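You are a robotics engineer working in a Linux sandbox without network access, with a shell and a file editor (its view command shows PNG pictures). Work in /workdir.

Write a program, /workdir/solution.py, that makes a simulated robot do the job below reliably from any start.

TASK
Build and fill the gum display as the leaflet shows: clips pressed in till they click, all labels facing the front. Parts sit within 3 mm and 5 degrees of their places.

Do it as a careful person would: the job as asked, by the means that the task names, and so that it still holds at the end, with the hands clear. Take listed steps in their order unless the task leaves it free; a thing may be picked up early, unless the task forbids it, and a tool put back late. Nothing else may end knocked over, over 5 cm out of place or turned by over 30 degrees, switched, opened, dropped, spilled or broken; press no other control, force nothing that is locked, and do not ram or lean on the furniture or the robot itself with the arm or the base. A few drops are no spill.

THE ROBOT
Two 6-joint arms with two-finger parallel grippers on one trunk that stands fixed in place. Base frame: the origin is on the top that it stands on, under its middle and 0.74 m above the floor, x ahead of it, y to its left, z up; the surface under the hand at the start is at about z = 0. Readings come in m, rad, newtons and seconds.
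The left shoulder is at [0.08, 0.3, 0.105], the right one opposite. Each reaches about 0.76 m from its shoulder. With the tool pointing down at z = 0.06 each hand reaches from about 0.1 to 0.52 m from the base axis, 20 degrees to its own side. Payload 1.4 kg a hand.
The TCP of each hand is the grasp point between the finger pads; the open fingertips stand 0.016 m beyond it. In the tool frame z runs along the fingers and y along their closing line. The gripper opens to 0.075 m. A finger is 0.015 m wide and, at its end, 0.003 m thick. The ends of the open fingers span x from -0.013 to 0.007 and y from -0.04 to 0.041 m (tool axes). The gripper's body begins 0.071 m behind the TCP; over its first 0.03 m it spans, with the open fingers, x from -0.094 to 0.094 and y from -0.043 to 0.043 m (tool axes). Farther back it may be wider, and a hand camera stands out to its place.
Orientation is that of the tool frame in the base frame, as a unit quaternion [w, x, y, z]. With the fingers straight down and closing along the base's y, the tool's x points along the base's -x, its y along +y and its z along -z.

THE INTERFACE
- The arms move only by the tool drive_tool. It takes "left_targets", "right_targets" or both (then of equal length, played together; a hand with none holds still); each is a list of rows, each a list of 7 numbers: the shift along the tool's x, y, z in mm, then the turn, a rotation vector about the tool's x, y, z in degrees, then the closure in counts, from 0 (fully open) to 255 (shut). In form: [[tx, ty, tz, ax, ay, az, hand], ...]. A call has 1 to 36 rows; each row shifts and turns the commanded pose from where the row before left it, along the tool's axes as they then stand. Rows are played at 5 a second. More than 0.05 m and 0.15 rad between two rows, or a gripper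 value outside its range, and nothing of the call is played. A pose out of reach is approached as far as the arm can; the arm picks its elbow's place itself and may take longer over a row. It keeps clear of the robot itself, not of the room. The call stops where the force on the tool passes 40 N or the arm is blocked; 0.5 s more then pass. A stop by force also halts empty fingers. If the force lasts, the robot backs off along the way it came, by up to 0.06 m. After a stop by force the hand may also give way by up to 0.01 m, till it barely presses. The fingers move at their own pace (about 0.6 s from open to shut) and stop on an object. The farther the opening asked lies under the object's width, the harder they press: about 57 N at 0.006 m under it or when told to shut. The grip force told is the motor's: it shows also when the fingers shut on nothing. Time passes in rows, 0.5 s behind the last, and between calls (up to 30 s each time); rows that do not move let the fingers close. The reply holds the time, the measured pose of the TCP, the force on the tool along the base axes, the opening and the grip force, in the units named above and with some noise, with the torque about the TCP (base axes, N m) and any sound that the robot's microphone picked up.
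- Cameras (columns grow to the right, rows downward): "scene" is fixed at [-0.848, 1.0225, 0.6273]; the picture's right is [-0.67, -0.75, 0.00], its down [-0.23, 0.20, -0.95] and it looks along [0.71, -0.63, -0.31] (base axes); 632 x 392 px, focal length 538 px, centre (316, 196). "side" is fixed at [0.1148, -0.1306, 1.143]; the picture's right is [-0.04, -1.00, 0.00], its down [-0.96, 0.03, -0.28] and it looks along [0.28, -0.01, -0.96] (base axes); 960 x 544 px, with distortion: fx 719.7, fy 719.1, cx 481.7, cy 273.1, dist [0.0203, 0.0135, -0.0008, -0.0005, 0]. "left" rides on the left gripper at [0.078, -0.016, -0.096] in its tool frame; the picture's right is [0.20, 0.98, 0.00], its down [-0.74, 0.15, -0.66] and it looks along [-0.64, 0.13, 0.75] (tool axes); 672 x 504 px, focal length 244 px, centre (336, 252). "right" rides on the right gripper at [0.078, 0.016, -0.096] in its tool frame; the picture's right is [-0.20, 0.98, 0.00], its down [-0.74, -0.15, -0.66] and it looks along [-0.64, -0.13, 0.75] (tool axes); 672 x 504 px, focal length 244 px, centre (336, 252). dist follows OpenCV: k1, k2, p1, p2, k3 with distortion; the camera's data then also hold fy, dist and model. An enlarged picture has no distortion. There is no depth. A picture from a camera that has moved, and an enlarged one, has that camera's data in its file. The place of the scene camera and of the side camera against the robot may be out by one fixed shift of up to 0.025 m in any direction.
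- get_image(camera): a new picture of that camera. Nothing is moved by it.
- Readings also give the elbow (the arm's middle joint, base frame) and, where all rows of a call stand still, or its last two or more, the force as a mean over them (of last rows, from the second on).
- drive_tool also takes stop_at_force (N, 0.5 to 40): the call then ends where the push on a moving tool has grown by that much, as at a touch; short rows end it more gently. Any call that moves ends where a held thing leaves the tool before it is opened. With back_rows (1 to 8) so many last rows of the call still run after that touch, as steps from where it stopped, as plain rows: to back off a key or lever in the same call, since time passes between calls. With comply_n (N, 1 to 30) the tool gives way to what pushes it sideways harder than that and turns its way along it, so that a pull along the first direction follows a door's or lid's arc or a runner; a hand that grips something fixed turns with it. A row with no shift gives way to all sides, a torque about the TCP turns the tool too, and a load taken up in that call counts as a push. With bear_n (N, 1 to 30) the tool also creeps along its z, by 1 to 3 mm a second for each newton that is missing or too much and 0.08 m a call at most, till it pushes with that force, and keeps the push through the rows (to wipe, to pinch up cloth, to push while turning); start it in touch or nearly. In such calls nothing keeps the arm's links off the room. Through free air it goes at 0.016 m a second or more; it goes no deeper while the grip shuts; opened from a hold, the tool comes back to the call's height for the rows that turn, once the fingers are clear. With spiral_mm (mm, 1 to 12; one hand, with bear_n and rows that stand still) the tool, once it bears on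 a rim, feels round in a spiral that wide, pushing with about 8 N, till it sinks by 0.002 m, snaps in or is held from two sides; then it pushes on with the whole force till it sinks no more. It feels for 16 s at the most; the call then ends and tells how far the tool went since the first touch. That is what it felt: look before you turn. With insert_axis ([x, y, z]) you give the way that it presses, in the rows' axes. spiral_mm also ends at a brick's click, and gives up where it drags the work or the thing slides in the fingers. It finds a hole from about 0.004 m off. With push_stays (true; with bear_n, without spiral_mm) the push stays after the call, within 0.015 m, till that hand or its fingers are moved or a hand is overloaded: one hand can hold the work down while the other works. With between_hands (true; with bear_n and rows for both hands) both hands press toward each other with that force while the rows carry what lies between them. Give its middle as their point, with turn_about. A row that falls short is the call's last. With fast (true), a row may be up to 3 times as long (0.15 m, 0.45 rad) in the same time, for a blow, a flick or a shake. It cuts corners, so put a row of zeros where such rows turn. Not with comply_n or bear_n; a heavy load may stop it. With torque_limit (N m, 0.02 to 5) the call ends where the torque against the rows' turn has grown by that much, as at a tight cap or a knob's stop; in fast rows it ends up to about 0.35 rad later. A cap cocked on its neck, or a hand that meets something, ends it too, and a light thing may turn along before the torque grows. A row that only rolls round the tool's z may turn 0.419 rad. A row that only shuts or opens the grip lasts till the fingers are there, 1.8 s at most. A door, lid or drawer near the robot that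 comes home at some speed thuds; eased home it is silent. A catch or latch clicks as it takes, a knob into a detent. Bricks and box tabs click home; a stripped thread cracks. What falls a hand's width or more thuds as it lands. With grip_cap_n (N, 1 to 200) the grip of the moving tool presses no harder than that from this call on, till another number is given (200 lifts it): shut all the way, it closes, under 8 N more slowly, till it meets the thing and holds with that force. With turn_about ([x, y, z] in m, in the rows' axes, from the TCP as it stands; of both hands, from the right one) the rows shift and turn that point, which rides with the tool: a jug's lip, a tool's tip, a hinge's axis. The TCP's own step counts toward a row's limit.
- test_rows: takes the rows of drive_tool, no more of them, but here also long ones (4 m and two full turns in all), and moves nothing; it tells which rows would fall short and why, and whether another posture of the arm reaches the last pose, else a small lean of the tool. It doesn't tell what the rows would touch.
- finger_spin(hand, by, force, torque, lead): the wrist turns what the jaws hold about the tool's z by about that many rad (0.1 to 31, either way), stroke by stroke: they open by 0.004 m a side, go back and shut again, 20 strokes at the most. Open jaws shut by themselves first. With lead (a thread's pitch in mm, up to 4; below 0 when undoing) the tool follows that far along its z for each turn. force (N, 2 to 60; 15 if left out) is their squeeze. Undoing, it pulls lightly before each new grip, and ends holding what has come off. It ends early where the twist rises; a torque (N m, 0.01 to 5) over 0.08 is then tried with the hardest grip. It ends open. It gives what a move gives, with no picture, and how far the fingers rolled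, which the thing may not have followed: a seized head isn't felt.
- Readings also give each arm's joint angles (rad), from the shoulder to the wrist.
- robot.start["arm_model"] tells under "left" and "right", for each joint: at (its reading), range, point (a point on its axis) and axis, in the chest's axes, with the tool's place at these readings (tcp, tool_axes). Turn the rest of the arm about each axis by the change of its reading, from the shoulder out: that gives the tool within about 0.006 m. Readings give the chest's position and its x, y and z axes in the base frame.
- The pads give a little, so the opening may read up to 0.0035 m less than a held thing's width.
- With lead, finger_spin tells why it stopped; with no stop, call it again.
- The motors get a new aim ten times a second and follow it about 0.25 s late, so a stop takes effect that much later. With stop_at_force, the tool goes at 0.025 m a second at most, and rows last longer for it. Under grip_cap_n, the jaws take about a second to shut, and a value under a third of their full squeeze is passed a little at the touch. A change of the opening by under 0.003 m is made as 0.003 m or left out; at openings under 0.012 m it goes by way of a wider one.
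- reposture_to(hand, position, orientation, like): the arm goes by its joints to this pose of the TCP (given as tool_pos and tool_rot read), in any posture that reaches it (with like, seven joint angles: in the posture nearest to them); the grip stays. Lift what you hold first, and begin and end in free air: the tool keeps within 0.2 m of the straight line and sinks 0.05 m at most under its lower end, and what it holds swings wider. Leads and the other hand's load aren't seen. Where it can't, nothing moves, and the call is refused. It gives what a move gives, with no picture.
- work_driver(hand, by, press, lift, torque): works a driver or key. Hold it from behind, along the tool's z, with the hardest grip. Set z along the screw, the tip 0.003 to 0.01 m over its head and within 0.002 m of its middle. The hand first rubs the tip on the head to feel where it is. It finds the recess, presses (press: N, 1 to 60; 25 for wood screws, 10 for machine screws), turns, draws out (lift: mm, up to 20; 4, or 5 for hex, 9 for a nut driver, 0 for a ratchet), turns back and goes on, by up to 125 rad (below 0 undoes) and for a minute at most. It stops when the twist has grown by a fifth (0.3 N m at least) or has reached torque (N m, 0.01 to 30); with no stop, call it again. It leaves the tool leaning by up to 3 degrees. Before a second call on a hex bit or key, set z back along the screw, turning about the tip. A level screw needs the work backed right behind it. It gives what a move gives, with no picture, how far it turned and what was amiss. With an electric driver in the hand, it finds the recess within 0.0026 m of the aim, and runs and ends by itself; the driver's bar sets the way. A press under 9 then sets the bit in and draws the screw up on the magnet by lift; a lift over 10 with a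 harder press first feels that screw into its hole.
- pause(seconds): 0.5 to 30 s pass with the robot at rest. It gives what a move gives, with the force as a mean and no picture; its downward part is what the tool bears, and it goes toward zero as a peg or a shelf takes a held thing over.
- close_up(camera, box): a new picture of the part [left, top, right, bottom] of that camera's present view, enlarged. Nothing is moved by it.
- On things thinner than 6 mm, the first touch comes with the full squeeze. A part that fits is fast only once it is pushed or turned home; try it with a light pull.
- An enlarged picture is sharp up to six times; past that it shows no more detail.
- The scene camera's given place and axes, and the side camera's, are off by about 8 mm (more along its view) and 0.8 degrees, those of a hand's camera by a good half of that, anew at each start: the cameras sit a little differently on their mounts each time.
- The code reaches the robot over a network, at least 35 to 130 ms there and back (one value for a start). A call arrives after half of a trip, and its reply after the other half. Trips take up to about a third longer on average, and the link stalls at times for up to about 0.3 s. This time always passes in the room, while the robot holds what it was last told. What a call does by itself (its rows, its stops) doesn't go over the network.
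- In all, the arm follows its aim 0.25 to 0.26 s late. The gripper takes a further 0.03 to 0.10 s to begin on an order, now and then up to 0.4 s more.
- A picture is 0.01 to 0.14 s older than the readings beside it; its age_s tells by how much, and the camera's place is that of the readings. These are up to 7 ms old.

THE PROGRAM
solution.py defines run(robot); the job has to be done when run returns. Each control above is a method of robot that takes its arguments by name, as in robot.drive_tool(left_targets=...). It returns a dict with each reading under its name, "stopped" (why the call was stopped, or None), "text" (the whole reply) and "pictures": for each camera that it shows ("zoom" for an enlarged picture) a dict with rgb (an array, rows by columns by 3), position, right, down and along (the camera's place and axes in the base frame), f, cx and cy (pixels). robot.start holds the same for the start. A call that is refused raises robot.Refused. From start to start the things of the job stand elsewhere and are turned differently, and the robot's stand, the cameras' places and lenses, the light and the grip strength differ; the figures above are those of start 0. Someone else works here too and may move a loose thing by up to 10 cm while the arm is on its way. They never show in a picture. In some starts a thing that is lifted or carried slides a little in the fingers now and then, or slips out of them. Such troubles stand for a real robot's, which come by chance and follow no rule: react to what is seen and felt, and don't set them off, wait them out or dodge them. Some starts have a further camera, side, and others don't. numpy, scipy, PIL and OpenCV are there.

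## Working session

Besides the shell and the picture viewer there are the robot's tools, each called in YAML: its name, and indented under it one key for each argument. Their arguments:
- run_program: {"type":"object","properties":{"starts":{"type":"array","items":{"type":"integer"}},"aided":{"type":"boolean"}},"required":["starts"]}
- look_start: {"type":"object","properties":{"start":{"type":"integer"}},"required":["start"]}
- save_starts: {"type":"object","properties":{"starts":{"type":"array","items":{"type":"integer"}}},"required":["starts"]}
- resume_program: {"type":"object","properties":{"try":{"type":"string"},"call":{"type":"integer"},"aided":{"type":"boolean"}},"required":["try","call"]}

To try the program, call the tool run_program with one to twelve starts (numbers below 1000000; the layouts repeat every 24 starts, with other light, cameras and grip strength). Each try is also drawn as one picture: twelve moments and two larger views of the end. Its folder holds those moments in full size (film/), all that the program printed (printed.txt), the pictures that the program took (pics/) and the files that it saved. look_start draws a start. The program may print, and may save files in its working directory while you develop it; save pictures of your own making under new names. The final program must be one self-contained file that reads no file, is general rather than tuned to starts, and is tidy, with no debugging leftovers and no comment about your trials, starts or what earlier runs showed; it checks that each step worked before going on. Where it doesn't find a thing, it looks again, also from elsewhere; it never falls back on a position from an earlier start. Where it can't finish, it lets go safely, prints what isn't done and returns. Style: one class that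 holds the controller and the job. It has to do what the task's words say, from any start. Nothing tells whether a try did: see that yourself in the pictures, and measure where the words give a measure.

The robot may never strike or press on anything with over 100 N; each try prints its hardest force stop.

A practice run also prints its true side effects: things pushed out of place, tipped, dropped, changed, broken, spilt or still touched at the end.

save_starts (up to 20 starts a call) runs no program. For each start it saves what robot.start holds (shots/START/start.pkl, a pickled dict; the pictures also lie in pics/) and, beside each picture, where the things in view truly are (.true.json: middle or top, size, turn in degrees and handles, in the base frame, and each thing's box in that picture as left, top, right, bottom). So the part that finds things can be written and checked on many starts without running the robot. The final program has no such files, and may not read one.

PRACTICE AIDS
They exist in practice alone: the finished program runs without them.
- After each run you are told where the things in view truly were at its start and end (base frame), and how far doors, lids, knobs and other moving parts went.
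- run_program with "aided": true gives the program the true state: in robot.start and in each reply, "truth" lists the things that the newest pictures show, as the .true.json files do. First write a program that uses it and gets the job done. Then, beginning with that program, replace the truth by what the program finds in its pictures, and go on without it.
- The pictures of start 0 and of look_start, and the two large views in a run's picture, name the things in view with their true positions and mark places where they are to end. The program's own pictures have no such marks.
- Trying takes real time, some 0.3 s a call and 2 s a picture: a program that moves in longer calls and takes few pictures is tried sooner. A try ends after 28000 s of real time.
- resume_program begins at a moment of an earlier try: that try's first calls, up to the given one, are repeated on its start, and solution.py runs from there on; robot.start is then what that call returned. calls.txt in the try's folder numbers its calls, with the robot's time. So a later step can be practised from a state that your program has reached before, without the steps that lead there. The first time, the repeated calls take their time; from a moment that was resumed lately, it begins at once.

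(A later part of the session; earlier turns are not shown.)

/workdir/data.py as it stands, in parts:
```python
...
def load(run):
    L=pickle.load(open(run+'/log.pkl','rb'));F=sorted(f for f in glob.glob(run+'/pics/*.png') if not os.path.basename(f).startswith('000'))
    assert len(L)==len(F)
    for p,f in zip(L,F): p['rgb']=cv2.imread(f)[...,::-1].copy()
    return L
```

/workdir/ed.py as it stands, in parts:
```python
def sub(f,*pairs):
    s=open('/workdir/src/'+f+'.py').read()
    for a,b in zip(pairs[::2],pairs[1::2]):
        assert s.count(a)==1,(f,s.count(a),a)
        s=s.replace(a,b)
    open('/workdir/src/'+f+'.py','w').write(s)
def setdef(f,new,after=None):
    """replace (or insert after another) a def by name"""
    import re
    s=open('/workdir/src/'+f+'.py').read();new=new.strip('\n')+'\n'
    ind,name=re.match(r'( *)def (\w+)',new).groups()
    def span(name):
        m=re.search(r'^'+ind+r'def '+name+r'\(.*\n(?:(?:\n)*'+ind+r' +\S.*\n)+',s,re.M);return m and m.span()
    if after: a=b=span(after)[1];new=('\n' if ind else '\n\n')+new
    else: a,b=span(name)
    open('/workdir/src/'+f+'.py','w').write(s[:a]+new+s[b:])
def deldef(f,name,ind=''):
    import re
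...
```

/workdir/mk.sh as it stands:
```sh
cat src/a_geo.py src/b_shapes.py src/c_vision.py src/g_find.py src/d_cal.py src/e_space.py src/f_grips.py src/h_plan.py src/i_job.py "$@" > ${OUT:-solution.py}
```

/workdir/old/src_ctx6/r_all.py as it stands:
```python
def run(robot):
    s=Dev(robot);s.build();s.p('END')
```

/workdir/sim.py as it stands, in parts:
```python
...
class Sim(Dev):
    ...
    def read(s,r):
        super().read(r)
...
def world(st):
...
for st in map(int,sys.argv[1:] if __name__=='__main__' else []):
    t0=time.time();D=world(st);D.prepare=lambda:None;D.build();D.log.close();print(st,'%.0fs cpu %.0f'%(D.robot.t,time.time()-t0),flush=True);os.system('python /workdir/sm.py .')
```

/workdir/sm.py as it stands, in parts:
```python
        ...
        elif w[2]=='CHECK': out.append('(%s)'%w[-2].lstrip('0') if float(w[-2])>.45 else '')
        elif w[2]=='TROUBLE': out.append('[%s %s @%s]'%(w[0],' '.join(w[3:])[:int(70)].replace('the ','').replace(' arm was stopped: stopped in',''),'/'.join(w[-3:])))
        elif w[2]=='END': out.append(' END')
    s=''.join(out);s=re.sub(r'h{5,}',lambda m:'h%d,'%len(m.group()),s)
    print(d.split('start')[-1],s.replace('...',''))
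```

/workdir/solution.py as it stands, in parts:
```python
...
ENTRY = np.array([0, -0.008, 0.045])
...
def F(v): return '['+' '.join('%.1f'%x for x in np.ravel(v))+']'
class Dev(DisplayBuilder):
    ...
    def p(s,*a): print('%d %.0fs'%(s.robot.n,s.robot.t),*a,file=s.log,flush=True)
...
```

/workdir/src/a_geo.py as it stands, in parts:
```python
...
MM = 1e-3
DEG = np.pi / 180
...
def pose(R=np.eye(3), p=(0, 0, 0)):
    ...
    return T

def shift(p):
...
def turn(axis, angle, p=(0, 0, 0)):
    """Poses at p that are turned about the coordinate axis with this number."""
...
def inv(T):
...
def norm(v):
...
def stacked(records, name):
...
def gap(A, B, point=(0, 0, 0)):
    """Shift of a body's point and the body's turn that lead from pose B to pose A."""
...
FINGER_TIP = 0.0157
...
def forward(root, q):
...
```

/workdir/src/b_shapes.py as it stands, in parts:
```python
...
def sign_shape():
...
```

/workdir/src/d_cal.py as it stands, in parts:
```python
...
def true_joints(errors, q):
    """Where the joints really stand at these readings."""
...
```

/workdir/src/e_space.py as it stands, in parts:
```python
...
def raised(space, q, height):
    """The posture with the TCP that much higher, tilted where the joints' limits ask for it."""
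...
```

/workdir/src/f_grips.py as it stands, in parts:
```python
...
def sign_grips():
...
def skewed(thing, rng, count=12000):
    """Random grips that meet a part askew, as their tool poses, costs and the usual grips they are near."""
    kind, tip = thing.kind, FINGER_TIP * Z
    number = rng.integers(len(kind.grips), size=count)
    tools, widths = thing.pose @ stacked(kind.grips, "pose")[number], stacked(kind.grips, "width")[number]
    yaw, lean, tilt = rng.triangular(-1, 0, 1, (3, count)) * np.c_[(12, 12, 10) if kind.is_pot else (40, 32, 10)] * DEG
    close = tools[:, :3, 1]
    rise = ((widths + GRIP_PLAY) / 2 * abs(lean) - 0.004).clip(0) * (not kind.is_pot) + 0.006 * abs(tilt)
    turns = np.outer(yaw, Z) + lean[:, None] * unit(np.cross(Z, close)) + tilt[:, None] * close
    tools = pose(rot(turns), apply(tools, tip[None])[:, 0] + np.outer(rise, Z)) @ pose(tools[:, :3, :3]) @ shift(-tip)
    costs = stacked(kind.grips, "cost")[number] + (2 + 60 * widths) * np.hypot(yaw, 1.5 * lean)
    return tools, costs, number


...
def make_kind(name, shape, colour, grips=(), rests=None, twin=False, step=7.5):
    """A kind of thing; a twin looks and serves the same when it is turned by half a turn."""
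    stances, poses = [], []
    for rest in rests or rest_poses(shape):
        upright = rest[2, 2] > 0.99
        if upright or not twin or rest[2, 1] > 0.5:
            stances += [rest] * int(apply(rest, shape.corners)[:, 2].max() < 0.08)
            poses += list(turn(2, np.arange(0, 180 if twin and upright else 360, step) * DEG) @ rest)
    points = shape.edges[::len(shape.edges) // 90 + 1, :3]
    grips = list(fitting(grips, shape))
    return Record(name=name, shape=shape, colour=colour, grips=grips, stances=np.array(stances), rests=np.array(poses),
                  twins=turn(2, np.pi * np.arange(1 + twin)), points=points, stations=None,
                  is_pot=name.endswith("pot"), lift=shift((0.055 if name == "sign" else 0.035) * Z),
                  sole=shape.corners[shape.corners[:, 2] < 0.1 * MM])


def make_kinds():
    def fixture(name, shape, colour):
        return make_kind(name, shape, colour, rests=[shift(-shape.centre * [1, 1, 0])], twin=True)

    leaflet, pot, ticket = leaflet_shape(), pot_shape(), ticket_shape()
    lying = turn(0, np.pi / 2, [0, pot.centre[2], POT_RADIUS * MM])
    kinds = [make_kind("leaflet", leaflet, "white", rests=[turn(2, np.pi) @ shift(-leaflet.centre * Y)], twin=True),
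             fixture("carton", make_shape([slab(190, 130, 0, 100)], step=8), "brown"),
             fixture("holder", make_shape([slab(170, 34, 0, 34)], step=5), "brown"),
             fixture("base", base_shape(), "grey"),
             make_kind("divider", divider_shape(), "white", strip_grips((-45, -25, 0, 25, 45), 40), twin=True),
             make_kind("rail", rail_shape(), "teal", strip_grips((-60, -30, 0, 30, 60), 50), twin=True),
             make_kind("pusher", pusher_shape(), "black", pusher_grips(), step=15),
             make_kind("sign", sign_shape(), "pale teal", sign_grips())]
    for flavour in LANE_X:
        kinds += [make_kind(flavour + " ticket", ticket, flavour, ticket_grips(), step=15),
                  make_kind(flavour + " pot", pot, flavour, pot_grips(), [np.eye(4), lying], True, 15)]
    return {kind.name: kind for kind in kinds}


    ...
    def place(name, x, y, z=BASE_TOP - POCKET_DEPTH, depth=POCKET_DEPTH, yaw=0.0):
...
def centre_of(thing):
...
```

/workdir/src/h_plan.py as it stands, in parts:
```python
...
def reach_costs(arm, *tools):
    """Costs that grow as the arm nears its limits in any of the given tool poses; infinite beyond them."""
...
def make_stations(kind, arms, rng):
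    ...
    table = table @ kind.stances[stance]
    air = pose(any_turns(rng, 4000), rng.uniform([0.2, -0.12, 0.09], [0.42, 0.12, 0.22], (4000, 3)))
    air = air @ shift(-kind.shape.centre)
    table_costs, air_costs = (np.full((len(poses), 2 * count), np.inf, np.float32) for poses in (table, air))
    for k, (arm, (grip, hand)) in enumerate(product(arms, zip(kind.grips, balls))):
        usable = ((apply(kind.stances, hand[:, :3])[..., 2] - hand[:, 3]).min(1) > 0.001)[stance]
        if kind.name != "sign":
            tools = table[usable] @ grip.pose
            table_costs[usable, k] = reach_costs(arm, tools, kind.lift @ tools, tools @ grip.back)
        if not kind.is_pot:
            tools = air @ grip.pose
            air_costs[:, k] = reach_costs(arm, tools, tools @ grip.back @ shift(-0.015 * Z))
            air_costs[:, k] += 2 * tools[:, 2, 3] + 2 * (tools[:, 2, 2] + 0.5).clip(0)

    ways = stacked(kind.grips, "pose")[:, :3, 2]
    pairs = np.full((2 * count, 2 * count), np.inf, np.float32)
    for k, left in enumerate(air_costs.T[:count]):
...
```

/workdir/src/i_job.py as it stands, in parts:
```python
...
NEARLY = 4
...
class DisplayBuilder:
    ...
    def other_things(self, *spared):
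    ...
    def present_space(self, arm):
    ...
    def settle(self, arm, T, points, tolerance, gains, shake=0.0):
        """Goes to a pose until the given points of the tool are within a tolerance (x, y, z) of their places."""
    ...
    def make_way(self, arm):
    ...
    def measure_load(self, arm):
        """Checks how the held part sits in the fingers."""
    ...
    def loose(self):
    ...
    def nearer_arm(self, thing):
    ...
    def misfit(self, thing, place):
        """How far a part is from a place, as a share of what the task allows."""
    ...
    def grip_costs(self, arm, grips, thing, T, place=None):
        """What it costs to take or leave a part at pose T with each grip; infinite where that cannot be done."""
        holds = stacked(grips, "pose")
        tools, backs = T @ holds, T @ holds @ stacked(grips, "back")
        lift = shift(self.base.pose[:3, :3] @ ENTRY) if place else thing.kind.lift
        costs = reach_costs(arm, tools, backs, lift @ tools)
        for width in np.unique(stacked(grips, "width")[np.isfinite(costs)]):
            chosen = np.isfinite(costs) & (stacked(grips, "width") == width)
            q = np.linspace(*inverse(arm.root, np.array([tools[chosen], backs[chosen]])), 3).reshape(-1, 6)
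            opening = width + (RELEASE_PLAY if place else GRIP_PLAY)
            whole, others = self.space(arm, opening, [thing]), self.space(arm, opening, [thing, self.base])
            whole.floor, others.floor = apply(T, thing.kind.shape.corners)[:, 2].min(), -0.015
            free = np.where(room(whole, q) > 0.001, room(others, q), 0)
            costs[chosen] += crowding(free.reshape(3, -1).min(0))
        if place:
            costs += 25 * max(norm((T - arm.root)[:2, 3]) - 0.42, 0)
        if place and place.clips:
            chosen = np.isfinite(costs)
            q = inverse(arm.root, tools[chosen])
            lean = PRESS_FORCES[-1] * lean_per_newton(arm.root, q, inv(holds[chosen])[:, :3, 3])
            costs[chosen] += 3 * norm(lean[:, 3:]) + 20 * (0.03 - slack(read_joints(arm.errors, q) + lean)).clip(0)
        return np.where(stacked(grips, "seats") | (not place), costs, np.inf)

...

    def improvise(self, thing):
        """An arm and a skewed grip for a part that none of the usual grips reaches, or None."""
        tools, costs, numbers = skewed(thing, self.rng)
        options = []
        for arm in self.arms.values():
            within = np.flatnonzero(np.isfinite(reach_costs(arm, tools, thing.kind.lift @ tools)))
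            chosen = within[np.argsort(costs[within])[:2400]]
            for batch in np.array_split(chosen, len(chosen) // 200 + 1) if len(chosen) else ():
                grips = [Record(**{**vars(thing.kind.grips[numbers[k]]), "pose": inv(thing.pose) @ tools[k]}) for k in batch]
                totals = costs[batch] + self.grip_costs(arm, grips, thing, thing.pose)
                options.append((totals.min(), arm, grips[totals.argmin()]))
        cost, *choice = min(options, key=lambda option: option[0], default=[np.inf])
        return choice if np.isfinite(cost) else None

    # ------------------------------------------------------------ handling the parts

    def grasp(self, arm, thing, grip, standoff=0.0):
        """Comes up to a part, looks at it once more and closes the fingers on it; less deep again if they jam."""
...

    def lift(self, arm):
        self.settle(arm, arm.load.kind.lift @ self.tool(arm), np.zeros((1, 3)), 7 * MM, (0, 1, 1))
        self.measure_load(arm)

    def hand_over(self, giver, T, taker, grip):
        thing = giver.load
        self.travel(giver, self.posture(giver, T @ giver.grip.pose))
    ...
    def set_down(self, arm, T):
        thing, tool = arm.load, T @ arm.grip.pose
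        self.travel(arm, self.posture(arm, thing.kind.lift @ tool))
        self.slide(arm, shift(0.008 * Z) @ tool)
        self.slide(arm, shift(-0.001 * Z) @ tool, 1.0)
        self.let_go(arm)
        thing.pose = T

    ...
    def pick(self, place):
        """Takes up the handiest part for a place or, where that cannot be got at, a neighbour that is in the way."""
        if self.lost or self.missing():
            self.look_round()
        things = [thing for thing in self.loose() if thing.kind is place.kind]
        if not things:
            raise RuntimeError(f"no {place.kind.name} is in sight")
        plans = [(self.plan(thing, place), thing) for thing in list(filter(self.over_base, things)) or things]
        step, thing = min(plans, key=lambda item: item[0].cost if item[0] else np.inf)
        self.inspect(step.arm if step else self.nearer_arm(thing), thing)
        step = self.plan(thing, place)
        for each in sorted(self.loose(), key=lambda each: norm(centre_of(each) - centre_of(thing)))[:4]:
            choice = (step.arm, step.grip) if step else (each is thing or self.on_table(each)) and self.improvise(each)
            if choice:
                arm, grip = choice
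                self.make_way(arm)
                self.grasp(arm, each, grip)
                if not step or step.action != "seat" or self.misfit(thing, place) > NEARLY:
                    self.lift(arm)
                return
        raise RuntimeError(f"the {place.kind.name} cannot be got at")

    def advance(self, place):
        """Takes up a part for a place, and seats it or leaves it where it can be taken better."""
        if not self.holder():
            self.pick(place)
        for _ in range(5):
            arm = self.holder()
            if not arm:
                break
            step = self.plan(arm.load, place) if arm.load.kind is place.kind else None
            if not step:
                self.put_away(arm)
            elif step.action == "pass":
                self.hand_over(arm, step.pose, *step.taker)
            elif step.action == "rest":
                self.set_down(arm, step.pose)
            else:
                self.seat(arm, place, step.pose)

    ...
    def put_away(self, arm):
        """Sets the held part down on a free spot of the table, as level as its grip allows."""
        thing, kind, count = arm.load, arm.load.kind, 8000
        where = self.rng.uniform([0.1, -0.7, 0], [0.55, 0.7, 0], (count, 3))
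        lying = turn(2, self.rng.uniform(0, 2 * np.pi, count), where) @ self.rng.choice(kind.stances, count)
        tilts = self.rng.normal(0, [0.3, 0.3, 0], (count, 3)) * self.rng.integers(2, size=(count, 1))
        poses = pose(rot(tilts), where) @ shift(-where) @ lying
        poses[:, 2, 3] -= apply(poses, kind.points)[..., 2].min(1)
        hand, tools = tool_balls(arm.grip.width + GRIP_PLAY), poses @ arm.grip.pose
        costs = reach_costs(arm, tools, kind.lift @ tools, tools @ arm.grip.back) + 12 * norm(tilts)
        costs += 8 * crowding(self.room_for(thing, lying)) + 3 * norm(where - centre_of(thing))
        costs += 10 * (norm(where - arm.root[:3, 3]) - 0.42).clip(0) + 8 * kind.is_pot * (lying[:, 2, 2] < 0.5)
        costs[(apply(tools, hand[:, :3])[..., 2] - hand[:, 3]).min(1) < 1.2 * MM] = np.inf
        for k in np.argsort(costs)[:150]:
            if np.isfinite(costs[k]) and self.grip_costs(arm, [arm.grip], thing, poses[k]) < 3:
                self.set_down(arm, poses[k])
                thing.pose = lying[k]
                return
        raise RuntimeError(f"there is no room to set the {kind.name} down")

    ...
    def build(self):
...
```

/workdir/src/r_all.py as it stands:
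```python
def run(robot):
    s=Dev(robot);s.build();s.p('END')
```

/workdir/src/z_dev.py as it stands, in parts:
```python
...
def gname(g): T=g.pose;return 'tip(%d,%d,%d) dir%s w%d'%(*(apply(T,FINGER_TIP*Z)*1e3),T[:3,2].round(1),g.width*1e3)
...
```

```bash
cd /workdir && python - <<'E'
from ed import *
sub('f_grips','make_kind("sign", sign_shape(), "pale teal", sign_grips())]','make_kind("sign", sign_shape(), "pale teal", sign_grips(), [np.eye(4), *flat])]',
'''    kinds = [make_kind("leaflet"''','''    flat = [turn(0, side * np.pi / 2, [0, side * 0.085, 0.005]) for side in (1, -1)]
    kinds = [make_kind("leaflet"''')
E
python sim.py 2 6 13 > /tmp/a.txt & python sim.py 17 21 23 > /tmp/b.txt; wait; cat /tmp/a.txt /tmp/b.txt
```

```text
Not done: divider, pusher, pusher, pusher, rail, mint ticket, strawberry ticket, lemon ticket, mint pot, strawberry pot, lemon pot, mint pot, strawberry pot, lemon pot, sign (operands could not be broadcast together with shapes (3,12000) (1,3) ).
2 250s cpu 22
.  di:LRL di:LR_ di:L di:LRL di:[124 operands could not be broadcast together with shapes (3,12000) (1,3) a @pick/improvise/skewed] di:[127 operands could not be broadcast together with shapes (3,12000) (1,3) a @pick/improvise/skewed] di:[130 operands could not be broadcast together with shapes (3,12000) (1,3) a @pick/improvise/skewed] di:[133 operands could not be broadcast together with shapes (3,12000) (1,3) a @pick/improvise/skewed] di:[136 operands could not be broadcast together with shapes (3,12000) (1,3) a @pick/improvise/skewed] di:[139 operands could not be broadcast together with shapes (3,12000) (1,3) a @pick/improvise/skewed] di:[142 operands could not be broadcast together with shapes (3,12000) (1,3) a @pick/improvise/skewed] di:[145 operands could not be broadcast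 together with shapes (3,12000) (1,3) a @pick/improvise/skewed] di:[148 operands could not be broadcast together with shapes (3,12000) (1,3) a @pick/improvise/skewed]
Not done: lemon ticket, mint pot, strawberry pot, lemon pot, mint pot, strawberry pot, lemon pot, sign (operands could not be broadcast together with shapes (3,12000) (1,3) ).
6 568s cpu 26
.  di:LR di:LR di:LR di:RL_ di:R pu:LR pu:LR pu:R_ pu:LR ra:R.hh ti:RL_ ti:R ti:R_ ti:LR ti:[333 operands could not be broadcast together with shapes (3,12000) (1,3) a @pick/improvise/skewed] ti:[336 operands could not be broadcast together with shapes (3,12000) (1,3) a @pick/improvise/skewed] ti:[339 operands could not be broadcast together with shapes (3,12000) (1,3) a @pick/improvise/skewed] ti:[342 operands could not be broadcast together with shapes (3,12000) (1,3) a @pick/improvise/skewed] ti:[345 operands could not be broadcast together with shapes (3,12000) (1,3) a @pick/improvise/skewed] ti:[348 operands could not be broadcast together with shapes (3,12000) (1,3) a @pick/improvise/skewed] ti:[351 operands could not be broadcast together with shapes (3,12000) (1,3) a @pick/improvise/skewed] ti:[354 operands could not be broadcast together with shapes (3,12000) (1,3) a @pick/improvise/skewed] ti:[357 operands could not be broadcast together with shapes (3,12000) (1,3) a @pick/improvise/skewed]
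Not done: strawberry ticket, mint pot, strawberry pot, lemon pot, mint pot, strawberry pot, lemon pot, sign (operands could not be broadcast together with shapes (3,12000) (1,3) ).
13 519s cpu 21
.  di:RL di:LR di:LR di:LR pu:LR pu:LR pu:L_ pu:LR ra:LR.hh ti:RL ti:[279 operands could not be broadcast together with shapes (3,12000) (1,3) a @pick/improvise/skewed] ti:[282 operands could not be broadcast together with shapes (3,12000) (1,3) a @pick/improvise/skewed] ti:[285 operands could not be broadcast together with shapes (3,12000) (1,3) a @pick/improvise/skewed] ti:RL ti:[317 operands could not be broadcast together with shapes (3,12000) (1,3) a @pick/improvise/skewed] ti:[320 operands could not be broadcast together with shapes (3,12000) (1,3) a @pick/improvise/skewed] ti:[323 operands could not be broadcast together with shapes (3,12000) (1,3) a @pick/improvise/skewed] ti:[326 operands could not be broadcast together with shapes (3,12000) (1,3) a @pick/improvise/skewed] ti:[329 operands could not be broadcast together with shapes (3,12000) (1,3) a @pick/improvise/skewed] ti:[332 operands could not be broadcast together with shapes (3,12000) (1,3) a @pick/improvise/skewed]
Not done: pusher, rail, mint ticket, strawberry ticket, lemon ticket, mint pot, strawberry pot, lemon pot, mint pot, strawberry pot, lemon pot, sign (operands could not be broadcast together with shapes (3,12000) (1,3) ).
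17 333s cpu 23
.  di:R di:LR di:LR di:LR pu:LR pu:R_ pu:LR pu:[182 operands could not be broadcast together with shapes (3,12000) (1,3) a @pick/improvise/skewed] pu:[185 operands could not be broadcast together with shapes (3,12000) (1,3) a @pick/improvise/skewed] pu:[188 operands could not be broadcast together with shapes (3,12000) (1,3) a @pick/improvise/skewed] pu:[191 operands could not be broadcast together with shapes (3,12000) (1,3) a @pick/improvise/skewed] pu:[194 operands could not be broadcast together with shapes (3,12000) (1,3) a @pick/improvise/skewed] pu:[197 operands could not be broadcast together with shapes (3,12000) (1,3) a @pick/improvise/skewed] pu:[200 operands could not be broadcast together with shapes (3,12000) (1,3) a @pick/improvise/skewed] pu:[203 operands could not be broadcast together with shapes (3,12000) (1,3) a @pick/improvise/skewed] pu:[206 operands could not be broadcast together with shapes (3,12000) (1,3) a @pick/improvise/skewed]
Not done: divider, pusher, pusher, pusher, rail, mint ticket, strawberry ticket, lemon ticket, mint pot, strawberry pot, lemon pot, mint pot, strawberry pot, lemon pot, sign (operands could not be broadcast together with shapes (3,12000) (1,3) ).
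21 178s cpu 19
.  di:R di:LR di:LR di:[83 operands could not be broadcast together with shapes (3,12000) (1,3) a @pick/improvise/skewed] di:[86 operands could not be broadcast together with shapes (3,12000) (1,3) a @pick/improvise/skewed] di:[89 operands could not be broadcast together with shapes (3,12000) (1,3) a @pick/improvise/skewed] di:[92 operands could not be broadcast together with shapes (3,12000) (1,3) a @pick/improvise/skewed] di:[95 operands could not be broadcast together with shapes (3,12000) (1,3) a @pick/improvise/skewed] di:[98 operands could not be broadcast together with shapes (3,12000) (1,3) a @pick/improvise/skewed] di:[101 operands could not be broadcast together with shapes (3,12000) (1,3) a @pick/improvise/skewed] di:[104 operands could not be broadcast together with shapes (3,12000) (1,3) a @pick/improvise/skewed] di:[107 operands could not be broadcast together with shapes (3,12000) (1,3) a @pick/improvise/skewed]
Not done: lemon ticket, mint pot, strawberry pot, lemon pot, mint pot, strawberry pot, lemon pot, sign (operands could not be broadcast together with shapes (3,12000) (1,3) ).
23 581s cpu 23
.  di:LR di:LR di:LR di:LR pu:LR pu:RL_ pu:R pu:R_ pu:LR ra:LR.hh ti:RL_ ti:R ti:RL_ ti:R ti:[346 operands could not be broadcast together with shapes (3,12000) (1,3) a @pick/improvise/skewed] ti:[349 operands could not be broadcast together with shapes (3,12000) (1,3) a @pick/improvise/skewed] ti:[352 operands could not be broadcast together with shapes (3,12000) (1,3) a @pick/improvise/skewed] ti:[355 operands could not be broadcast together with shapes (3,12000) (1,3) a @pick/improvise/skewed] ti:[358 operands could not be broadcast together with shapes (3,12000) (1,3) a @pick/improvise/skewed] ti:[361 operands could not be broadcast together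 with shapes (3,12000) (1,3) a @pick/improvise/skewed] ti:[364 operands could not be broadcast together with shapes (3,12000) (1,3) a @pick/improvise/skewed] ti:[367 operands could not be broadcast together with shapes (3,12000) (1,3) a @pick/improvise/skewed] ti:[370 operands could not be broadcast together with shapes (3,12000) (1,3) a @pick/improvise/skewed]
```

```bash
cd /workdir && python - <<'E'
from ed import *
sub('f_grips','rng.triangular(-1, 0, 1, (3, count)) * np.c_[(12, 12, 10) if kind.is_pot else (40, 32, 10)] * DEG','(rng.triangular(-1, 0, 1, (count, 3)) * ((12, 12, 10) if kind.is_pot else (40, 32, 10))).T * DEG')
s=open('sm.py').read()
a=s.index("        elif w[2]=='TROUBLE'");b=s.index("        elif w[2]=='END'")
s=s[:a]+'''        elif w[2]=='TROUBLE':
            m=' '.join(w[3:]).split(' advance')[0].replace('the ','').replace(' arm was stopped: stopped in','')[:48]+'@'+'/'.join(w[-3:]).replace('advance/','')
            out.append('[%s %s]'%(w[0],m) if not any(m in o for o in out) else '!')
'''+s[b:]
open('sm.py','w').write(s)
s=open('sim.py').read().replace("D.build();","print_=print;print=lambda *a,**k:k.get('file') and print_(*a,**k);D.build();print=print_;").replace("time.time()-t0),flush=True)","time.time()-t0),'OK' if all(p.thing for p in D.places) else 'FAIL',end=' ',flush=True)")
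open('sim.py','w').write(s)
E
python sim.py 2 6 13 > /tmp/a.txt & python sim.py 17 21 23 > /tmp/b.txt; wait; cat /tmp/a.txt /tmp/b.txt | cut -c1-600; grep -h FETCH worlds/{2,6,13,17,21,23}/sim/log.txt | head -20
```

```text
2 534s cpu 28 FAIL .  di:LRL di:LR_ di:L di:LRL di:FLRL pu:LR_ pu:L pu:LR_ pu:L pu:FFLPUTA_ pu:FFLPUTA_ pu:FFLPUTA_ pu:FFLPUTA_ pu:FFLPUTA_ pu:FFLPUTA_ pu:FFLPUTA_ pu:FFLPUTA_ pu:FFLPUTA_
6 830s cpu 27 OK .  di:LR di:LR di:LR di:RL_ di:R pu:LR pu:LR pu:R_ pu:LR ra:R.hh ti:RL_ ti:R ti:R_ ti:LR ti:FR_ ti:LR po:R po:R po:R po:R po:R_ po:R po:FR_ po:R si:RL.hh
13 738s cpu 27 OK .  di:RL di:LR di:LR di:LR pu:LR pu:LR pu:L_ pu:LR ra:LR.hh ti:RL ti:FRL ti:RL po:R po:R po:R po:R po:R po:R si:RL.hh
17 809s cpu 29 OK .  di:R di:LR di:LR di:LR pu:LR pu:R_ pu:LR pu:FLR ra:LR.hh ti:RL_ ti:R ti:RL_ ti:R ti:R_ ti:LR po:R po:R po:R po:R po:R po:R si:RLR.hh
21 782s cpu 25 OK .  di:R di:LR di:LR di:FLR pu:LR pu:LR pu:LR ra:LR.hh ti:R_ ti:LR ti:RL_ ti:R ti:R_ ti:LR po:R po:R po:R po:R po:R po:FR si:RL.hh
23 889s cpu 32 OK .  di:LR di:LR di:LR di:LR pu:LR pu:RL_ pu:R pu:R_ pu:LR ra:LR.hh ti:RL_ ti:R ti:RL_ ti:R ti:FR_ ti:LR po:R po:R po:R po:R po:FFRPUTA_ po:FFRPUTA_ po:FFRPUTA_ po:R po:F[488 strawberry pot cannot be got at@at/pick] po:F! po:F! po:FRPUTA_ po:R si:RL.hh
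124 199s FETCH divider [0.0 0.0 -0.0 -8.5 -15.2 2.2]
244 391s FETCH pusher None
244 391s FETCH rail [0.0 0.8 -0.2 -6.4 -1.9 8.0]
256 407s FETCH pusher None
256 407s FETCH rail [-0.0 0.1 -0.0 0.2 -0.7 0.7]
268 423s FETCH pusher None
268 423s FETCH rail [0.0 0.0 -0.0 -0.1 0.9 0.0]
280 439s FETCH pusher None
280 439s FETCH rail [0.0 0.5 -0.1 -0.8 -0.3 -4.6]
292 456s FETCH pusher None
292 456s FETCH rail [-0.0 0.8 -0.2 0.4 1.1 -8.0]
304 477s FETCH pusher None
304 477s FETCH rail [0.0 0.5 -0.1 0.9 -0.4 5.4]
316 493s FETCH pusher None
316 493s FETCH rail [0.0 0.5 -0.1 -0.1 -0.4 5.3]
328 506s FETCH pusher None
328 506s FETCH rail [0.0 0.5 -0.1 0.6 -1.1 -4.3]
340 520s FETCH pusher None
340 520s FETCH rail [-0.0 0.3 -0.1 -0.1 -0.5 -3.1]
333 515s FETCH lemon ticket [-0.0 0.2 -0.0 -0.7 -10.8 0.7]
```

```bash
cd /workdir && python - <<'E'
from ed import *
J='i_job'
sub('f_grips','''    number = rng.integers(len(kind.grips), size=count)
    tools, widths = thing.pose @ stacked(kind.grips, "pose")[number], stacked(kind.grips, "width")[number]
''','''    tools = thing.pose @ stacked(kind.grips, "pose")
    number = rng.choice(np.flatnonzero(tools[:, 2, 2] < max(-0.2, tools[:, 2, 2].min() + 0.1)), count)
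    tools, widths = tools[number], stacked(kind.grips, "width")[number]
''','(40, 32, 10)','(40, 40, 12)')
sub(J,'3 * norm(where - centre_of(thing))','5 * abs(norm(where - centre_of(thing)) - 0.2)')
setdef(J,'''
    def hindrance(self, thing):
        """The neighbour that keeps the hands from a part, or None."""
        things = self.things
        near = sorted(filter(self.on_table, self.loose()), key=lambda each: norm(centre_of(each) - centre_of(thing)))
        for each in near[:5]:
            self.things = self.other_things(each)
            freed = each is not thing and self.improvise(thing)
            self.things = things
            if freed:
                return each
        return None
''',after='improvise')
s=open('src/i_job.py').read()
a=s.index("        for each in sorted(self.loose(), key=lambda each: norm(centre_of(each) - centre_of(thing)))[:4]:");b=s.index("    def advance")
s=s[:a]+'''        choice = (step.arm, step.grip) if step else self.improvise(thing) or self.improvise(thing)
        if not choice:
            thing = self.hindrance(thing)
            choice = thing and self.improvise(thing)
        if not choice:
            raise RuntimeError(f"the {place.kind.name} cannot be got at")
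        arm, grip = choice
        self.make_way(arm)
        self.grasp(arm, thing, grip)
        if not step or step.action != "seat" or self.misfit(thing, place) > NEARLY:
            self.lift(arm)

'''+s[b:]
open('src/i_job.py','w').write(s)
E
cat > t7.py <<'E'
__name__='x';exec(open('/workdir/sim.py').read())
make_stations=lambda *a:None
for s,xy in ((2,(.651,.646)),(6,(.537,-.715)),(21,(.578,-.712)),(23,(.611,-.736)),(13,(.239,-.434))):
    D=world(s);t=min(D.things,key=lambda t:norm(centre_of(t)[:2]-xy));a=D.nearer_arm(t)
    if s!=13: D.things=[x for x in D.things if x is t or not x.kind.grips or x.kind.name=='sign']
    for L in (.035,.018):
        t.kind.lift=shift(L*Z);t0=time.time()
        T,c,n=skewed(t,D.rng);w=np.flatnonzero(np.isfinite(reach_costs(a,T,t.kind.lift@T)))[:3000]
        G=[Record(**{**vars(t.kind.grips[n[k]]),'pose':inv(t.pose)@T[k]}) for k in w];k=np.concatenate([D.grip_costs(a,G[i:i+200],t,t.pose) for i in range(0,len(G),200)])
        t0=time.time();r=D.improvise(t)
        print(s,L,len(w),np.isfinite(k).sum(),'%.1f'%k.min(),r and (gname(r[1].pattern),F(gap(r[1].pose,r[1].pattern.pose,FINGER_TIP*Z)*U),D.grip_costs(a,[r[1]],t,t.pose)),'%.1fs'%(time.time()-t0))
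E
python t7.py
```

```text
2 0.035 144 58 0.5 ('tip(0,-2,3) dir[ 0.  -0.7 -0.7] w30', '[0.0 2.6 0.0 3.0 -2.6 15.1]', array([0.68])) 0.0s
2 0.018 171 87 0.5 ('tip(0,-2,3) dir[ 0.  -0.7 -0.7] w30', '[0.0 0.6 0.0 3.2 -4.2 10.3]', array([0.74])) 0.0s
6 0.035 761 3 2.5 ('tip(1,-6,65) dir[ 0.3 -0.9 -0.3] w45', '[0.0 0.0 0.4 3.2 2.8 -0.4]', array([1.84])) 0.1s
6 0.018 751 6 1.5 ('tip(1,-6,65) dir[ 0.3 -0.9 -0.3] w45', '[-0.0 0.0 0.4 4.4 0.1 -1.0]', array([1.67])) 0.1s
21 0.035 569 10 1.0 ('tip(-3,3,63) dir[-0.6  0.6 -0.5] w45', '[-0.0 -0.0 0.4 5.0 0.8 7.9]', array([1.13])) 0.1s
21 0.018 599 12 1.0 ('tip(-4,2,63) dir[-0.8  0.4 -0.5] w45', '[0.0 0.0 0.6 5.7 3.5 -3.2]', array([0.9])) 0.1s
23 0.035 348 0 inf None 0.1s
23 0.018 359 1 7.2 None 0.1s
13 0.035 3000 13 2.4 ('tip(12,4,2) dir[-0.3 -1.   0. ] w4', '[0.0 0.3 -0.1 1.5 15.7 -0.5]', array([1.76])) 0.6s
13 0.018 3000 7 1.8 ('tip(12,4,2) dir[-0.3 -1.   0. ] w4', '[-0.0 0.4 -0.1 4.8 1.2 -4.3]', array([2.14])) 0.6s
```

```bash
cd /workdir && python - <<'E'
from ed import *
J='i_job'
sub('f_grips','lift=shift((0.055 if name == "sign" else 0.035) * Z)','lift=(0.058 if name == "sign" else 0.035) * Z')
sub('h_plan','kind.lift @ tools','shift(kind.lift) @ tools')
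sub(J,'shift(self.base.pose[:3, :3] @ ENTRY) if place else thing.kind.lift','shift(self.base.pose[:3, :3] @ ENTRY if place else thing.kind.lift - 0.018 * Z)',
'thing.kind.lift @ tool))','shift(thing.kind.lift) @ tool))','tools, kind.lift @ tools','tools, shift(kind.lift) @ tools')
setdef(J,'''
    def lift(self, arm):
        q = raised(self.present_space(arm), true_joints(arm.errors, arm.q), arm.load.kind.lift[2])
        self.settle(arm, forward(arm.root, q), np.zeros((1, 3)), 7 * MM, (0, 1, 1))
        self.measure_load(arm)
''')
setdef(J,'''
    def improvise(self, thing):
        """An arm and a skewed grip for a part that none of the usual grips reaches, or None."""
        best, choice = np.inf, None
        for arm, count in product(self.arms.values(), range(16)):
            tools, costs, patterns = skewed(thing, self.rng)
            within = np.flatnonzero(np.isfinite(reach_costs(arm, tools)))[:300 * (1 + count)]
            chosen = within[np.argsort(costs[within])[:300]]
            if len(chosen):
                grips = [Record(**{**vars(patterns[k]), "pose": inv(thing.pose) @ tools[k]}) for k in chosen]
                costs = costs[chosen] + self.grip_costs(arm, grips, thing, thing.pose)
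                if costs.min() < best:
                    best, choice = costs.min(), (arm, grips[costs.argmin()])
        return choice
''')
sub(J,'self.improvise(thing) or self.improvise(thing)','self.improvise(thing)')
sub('f_grips','return tools, costs, number','return tools, costs, [kind.grips[k] for k in number]')
E
cat > t7.py <<'E'
__name__='x';exec(open('/workdir/sim.py').read())
make_stations=lambda *a:None
for s,xy in ((2,(.651,.646)),(6,(.537,-.715)),(21,(.578,-.712)),(23,(.611,-.736)),(13,(.239,-.434))):
    D=world(s);t=min(D.things,key=lambda t:norm(centre_of(t)[:2]-xy));a=D.nearer_arm(t)
    if s!=13: D.things=[x for x in D.things if x is t or not x.kind.grips or x.kind.name=='sign']
    for L in range(3):
        t0=time.time();r=D.improvise(t)
        print(s,r and (gname(r[1].pattern),F(gap(r[1].pose,r[1].pattern.pose,FINGER_TIP*Z)*U),D.grip_costs(a,[r[1]],t,t.pose)),'%.1fs'%(time.time()-t0))
E
python t7.py
```

```text
2 ('tip(0,-2,3) dir[ 0.  -0.7 -0.7] w30', '[0.0 0.4 0.0 3.8 -9.2 5.2]', array([0.84])) 0.6s
2 ('tip(0,-2,3) dir[ 0.  -0.7 -0.7] w30', '[-0.0 0.4 0.0 3.8 -12.0 4.8]', array([0.77])) 0.6s
2 ('tip(0,-2,3) dir[ 0.  -0.7 -0.7] w30', '[-0.0 0.4 0.0 3.4 -3.9 8.8]', array([0.82])) 0.6s
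6 ('tip(-5,0,63) dir[-0.9  0.  -0.5] w45', '[-0.0 0.0 0.4 6.0 3.9 2.8]', array([3.25])) 1.0s
6 ('tip(1,-5,63) dir[ 0.2 -0.8 -0.5] w45', '[0.0 0.0 0.5 -4.3 -2.7 -5.1]', array([1.81])) 1.0s
6 ('tip(-5,0,63) dir[-0.9  0.  -0.5] w45', '[-0.0 0.0 0.5 7.5 4.9 2.8]', array([2.41])) 1.0s
21 ('tip(-3,3,63) dir[-0.6  0.6 -0.5] w45', '[-0.0 -0.0 0.4 1.6 3.8 3.9]', array([0.9])) 1.0s
21 ('tip(-3,3,63) dir[-0.6  0.6 -0.5] w45', '[-0.0 0.0 0.5 1.6 4.7 4.3]', array([0.8])) 1.0s
21 ('tip(-4,2,63) dir[-0.8  0.4 -0.5] w45', '[-0.0 -0.0 0.8 3.8 6.9 -4.6]', array([0.9])) 1.0s
23 ('tip(5,-3,65) dir[ 0.8 -0.5 -0.3] w45', '[-0.0 0.0 0.4 2.6 3.3 -1.0]', array([3.03])) 1.0s
23 ('tip(5,-3,65) dir[ 0.8 -0.5 -0.3] w45', '[-0.0 0.0 0.4 1.3 3.7 -0.6]', array([3.08])) 1.0s
23 ('tip(5,-3,65) dir[ 0.8 -0.5 -0.3] w45', '[-0.0 0.0 0.5 3.1 3.5 -0.5]', array([3.42])) 1.0s
13 ('tip(12,4,2) dir[-0.3 -1.   0. ] w4', '[0.0 0.3 -0.1 4.2 5.8 -4.6]', array([1.82])) 1.7s
13 ('tip(12,4,2) dir[-0.3 -1.   0. ] w4', '[0.0 0.2 -0.0 3.1 8.9 -3.8]', array([1.83])) 1.6s
13 ('tip(12,4,2) dir[-0.3 -1.   0. ] w4', '[-0.0 0.5 -0.1 4.0 5.2 -5.9]', array([1.82])) 1.6s
```

```bash
cd /workdir && (python sim.py 0 1 2 3 4 5 6 7 8 9 10 11 > /tmp/a.txt & python sim.py 12 13 14 15 16 17 18 19 20 21 22 23 > /tmp/b.txt; wait); cat /tmp/a.txt /tmp/b.txt | sed 's/ [a-z][a-z]:/ /g;s/\.hh//g' | cut -c1-300
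```

```text
0 727s cpu 29 OK .  R R LR LR LR LR LR L_ R R_ LR LR RL_ R R R R R R R RL
1 728s cpu 28 OK .  LR LR LR LR LR LR LR R RL RL RL R R R L R R RL
2 893s cpu 35 OK .  LRL LR_ L LRL FLRL LR_ L LR_ L FL_ RL LRL RL RL RL L L L L L R_ L RL
3 713s cpu 32 OK .  LR LR LR LR LR LR LR L RL LR LR R R R R R R RL
4 922s cpu 46 OK .  LR_ L LR_ L LR_ L LRL LR_ L LR_ L LR_ L LRL RL RL RL L L L R_ L L L RL
5 774s cpu 36 OK .  LR LR LR LR LR LR LR L_ R RL_ R RL_ R R_ LR R R R R R R RL
6 825s cpu 39 OK .  LR LR LR RL_ R LR LR R_ LR R RL_ R R_ LR FR_ LR R R R R R_ R FR RL
7 817s cpu 35 OK .  LR LR LR LR LR LR R_ LR LR R_ LR RL_ R R_ LR R R R R R_ R R RL
8 785s cpu 33 OK .  LR LR LR LR LR LR LR LR RL_ R RL_ R RL_ R R R R R R R RL
9 867s cpu 36 OK .  LR LR LR LR LR RL_ R R_ LR LR RL_ R R_ LR RL_ R R R R R_ R R R_ R RL
10 773s cpu 34 OK .  R LR LR LR LR LR RL L_ R R_ LR RL_ R RL_ R R R R R R R_ R RL
11 714s cpu 28 OK .  RL LR LR LR LR LR LR L RL RL RL_ R R R R R R R RL
12 851s cpu 30 OK .  LR LR LR LR LR LR RL_ R LR R_ LR RL_ R R_ LR R R R R R R RLR
13 734s cpu 29 OK .  RL LR LR LR LR LR L_ LR LR RL FRL RL R R R R R R RL
14 760s cpu 27 OK .  LR LR LR LR LR LR LR LR RL RL RL_ R R R R R R R RL
15 803s cpu 33 OK .  LR LR LR LR LR LR LR LR R_ LR RL_ R RL_ R R R R R R R RL
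16 717s cpu 33 OK .  RL LR LR LR LR LR LR LR RL RL RL R R R R R R R
17 812s cpu 39 OK .  R LR LR LR LR R_ LR FLR LR RL_ R RL_ R R_ LR R R R R R R RLR
18 727s cpu 34 OK .  LR LR LR LR LR LR LR LR RL LR LR R R R R R R RL
19 719s cpu 33 OK .  LR LR LR LR LR LR LR LR RL LR LR R R R R R R RL
20 783s cpu 35 OK .  LR LR LR LR LR LR LR LR RL RL_ R R_ LR R R R R R R_ R RL
21 771s cpu 37 OK .  R LR LR FLR LR LR LR LR R_ LR RL_ R R_ LR R R R R R FR RL
22 783s cpu 33 OK .  LR LR LR LR LR LR LR LR RL RL_ R R_ LR R R R R R R_ R RL
23 828s cpu 36 OK .  LR LR LR LR LR RL_ R R_ LR LR RL_ R RL_ R FR_ LR R R R R FRPUTA_ R R RL
```

```bash
cd /workdir && sh mk.sh src/z_dev.py src/r_all.py && python -c "import ast;ast.parse(open('solution.py').read())"
```

```text
(no output)
```

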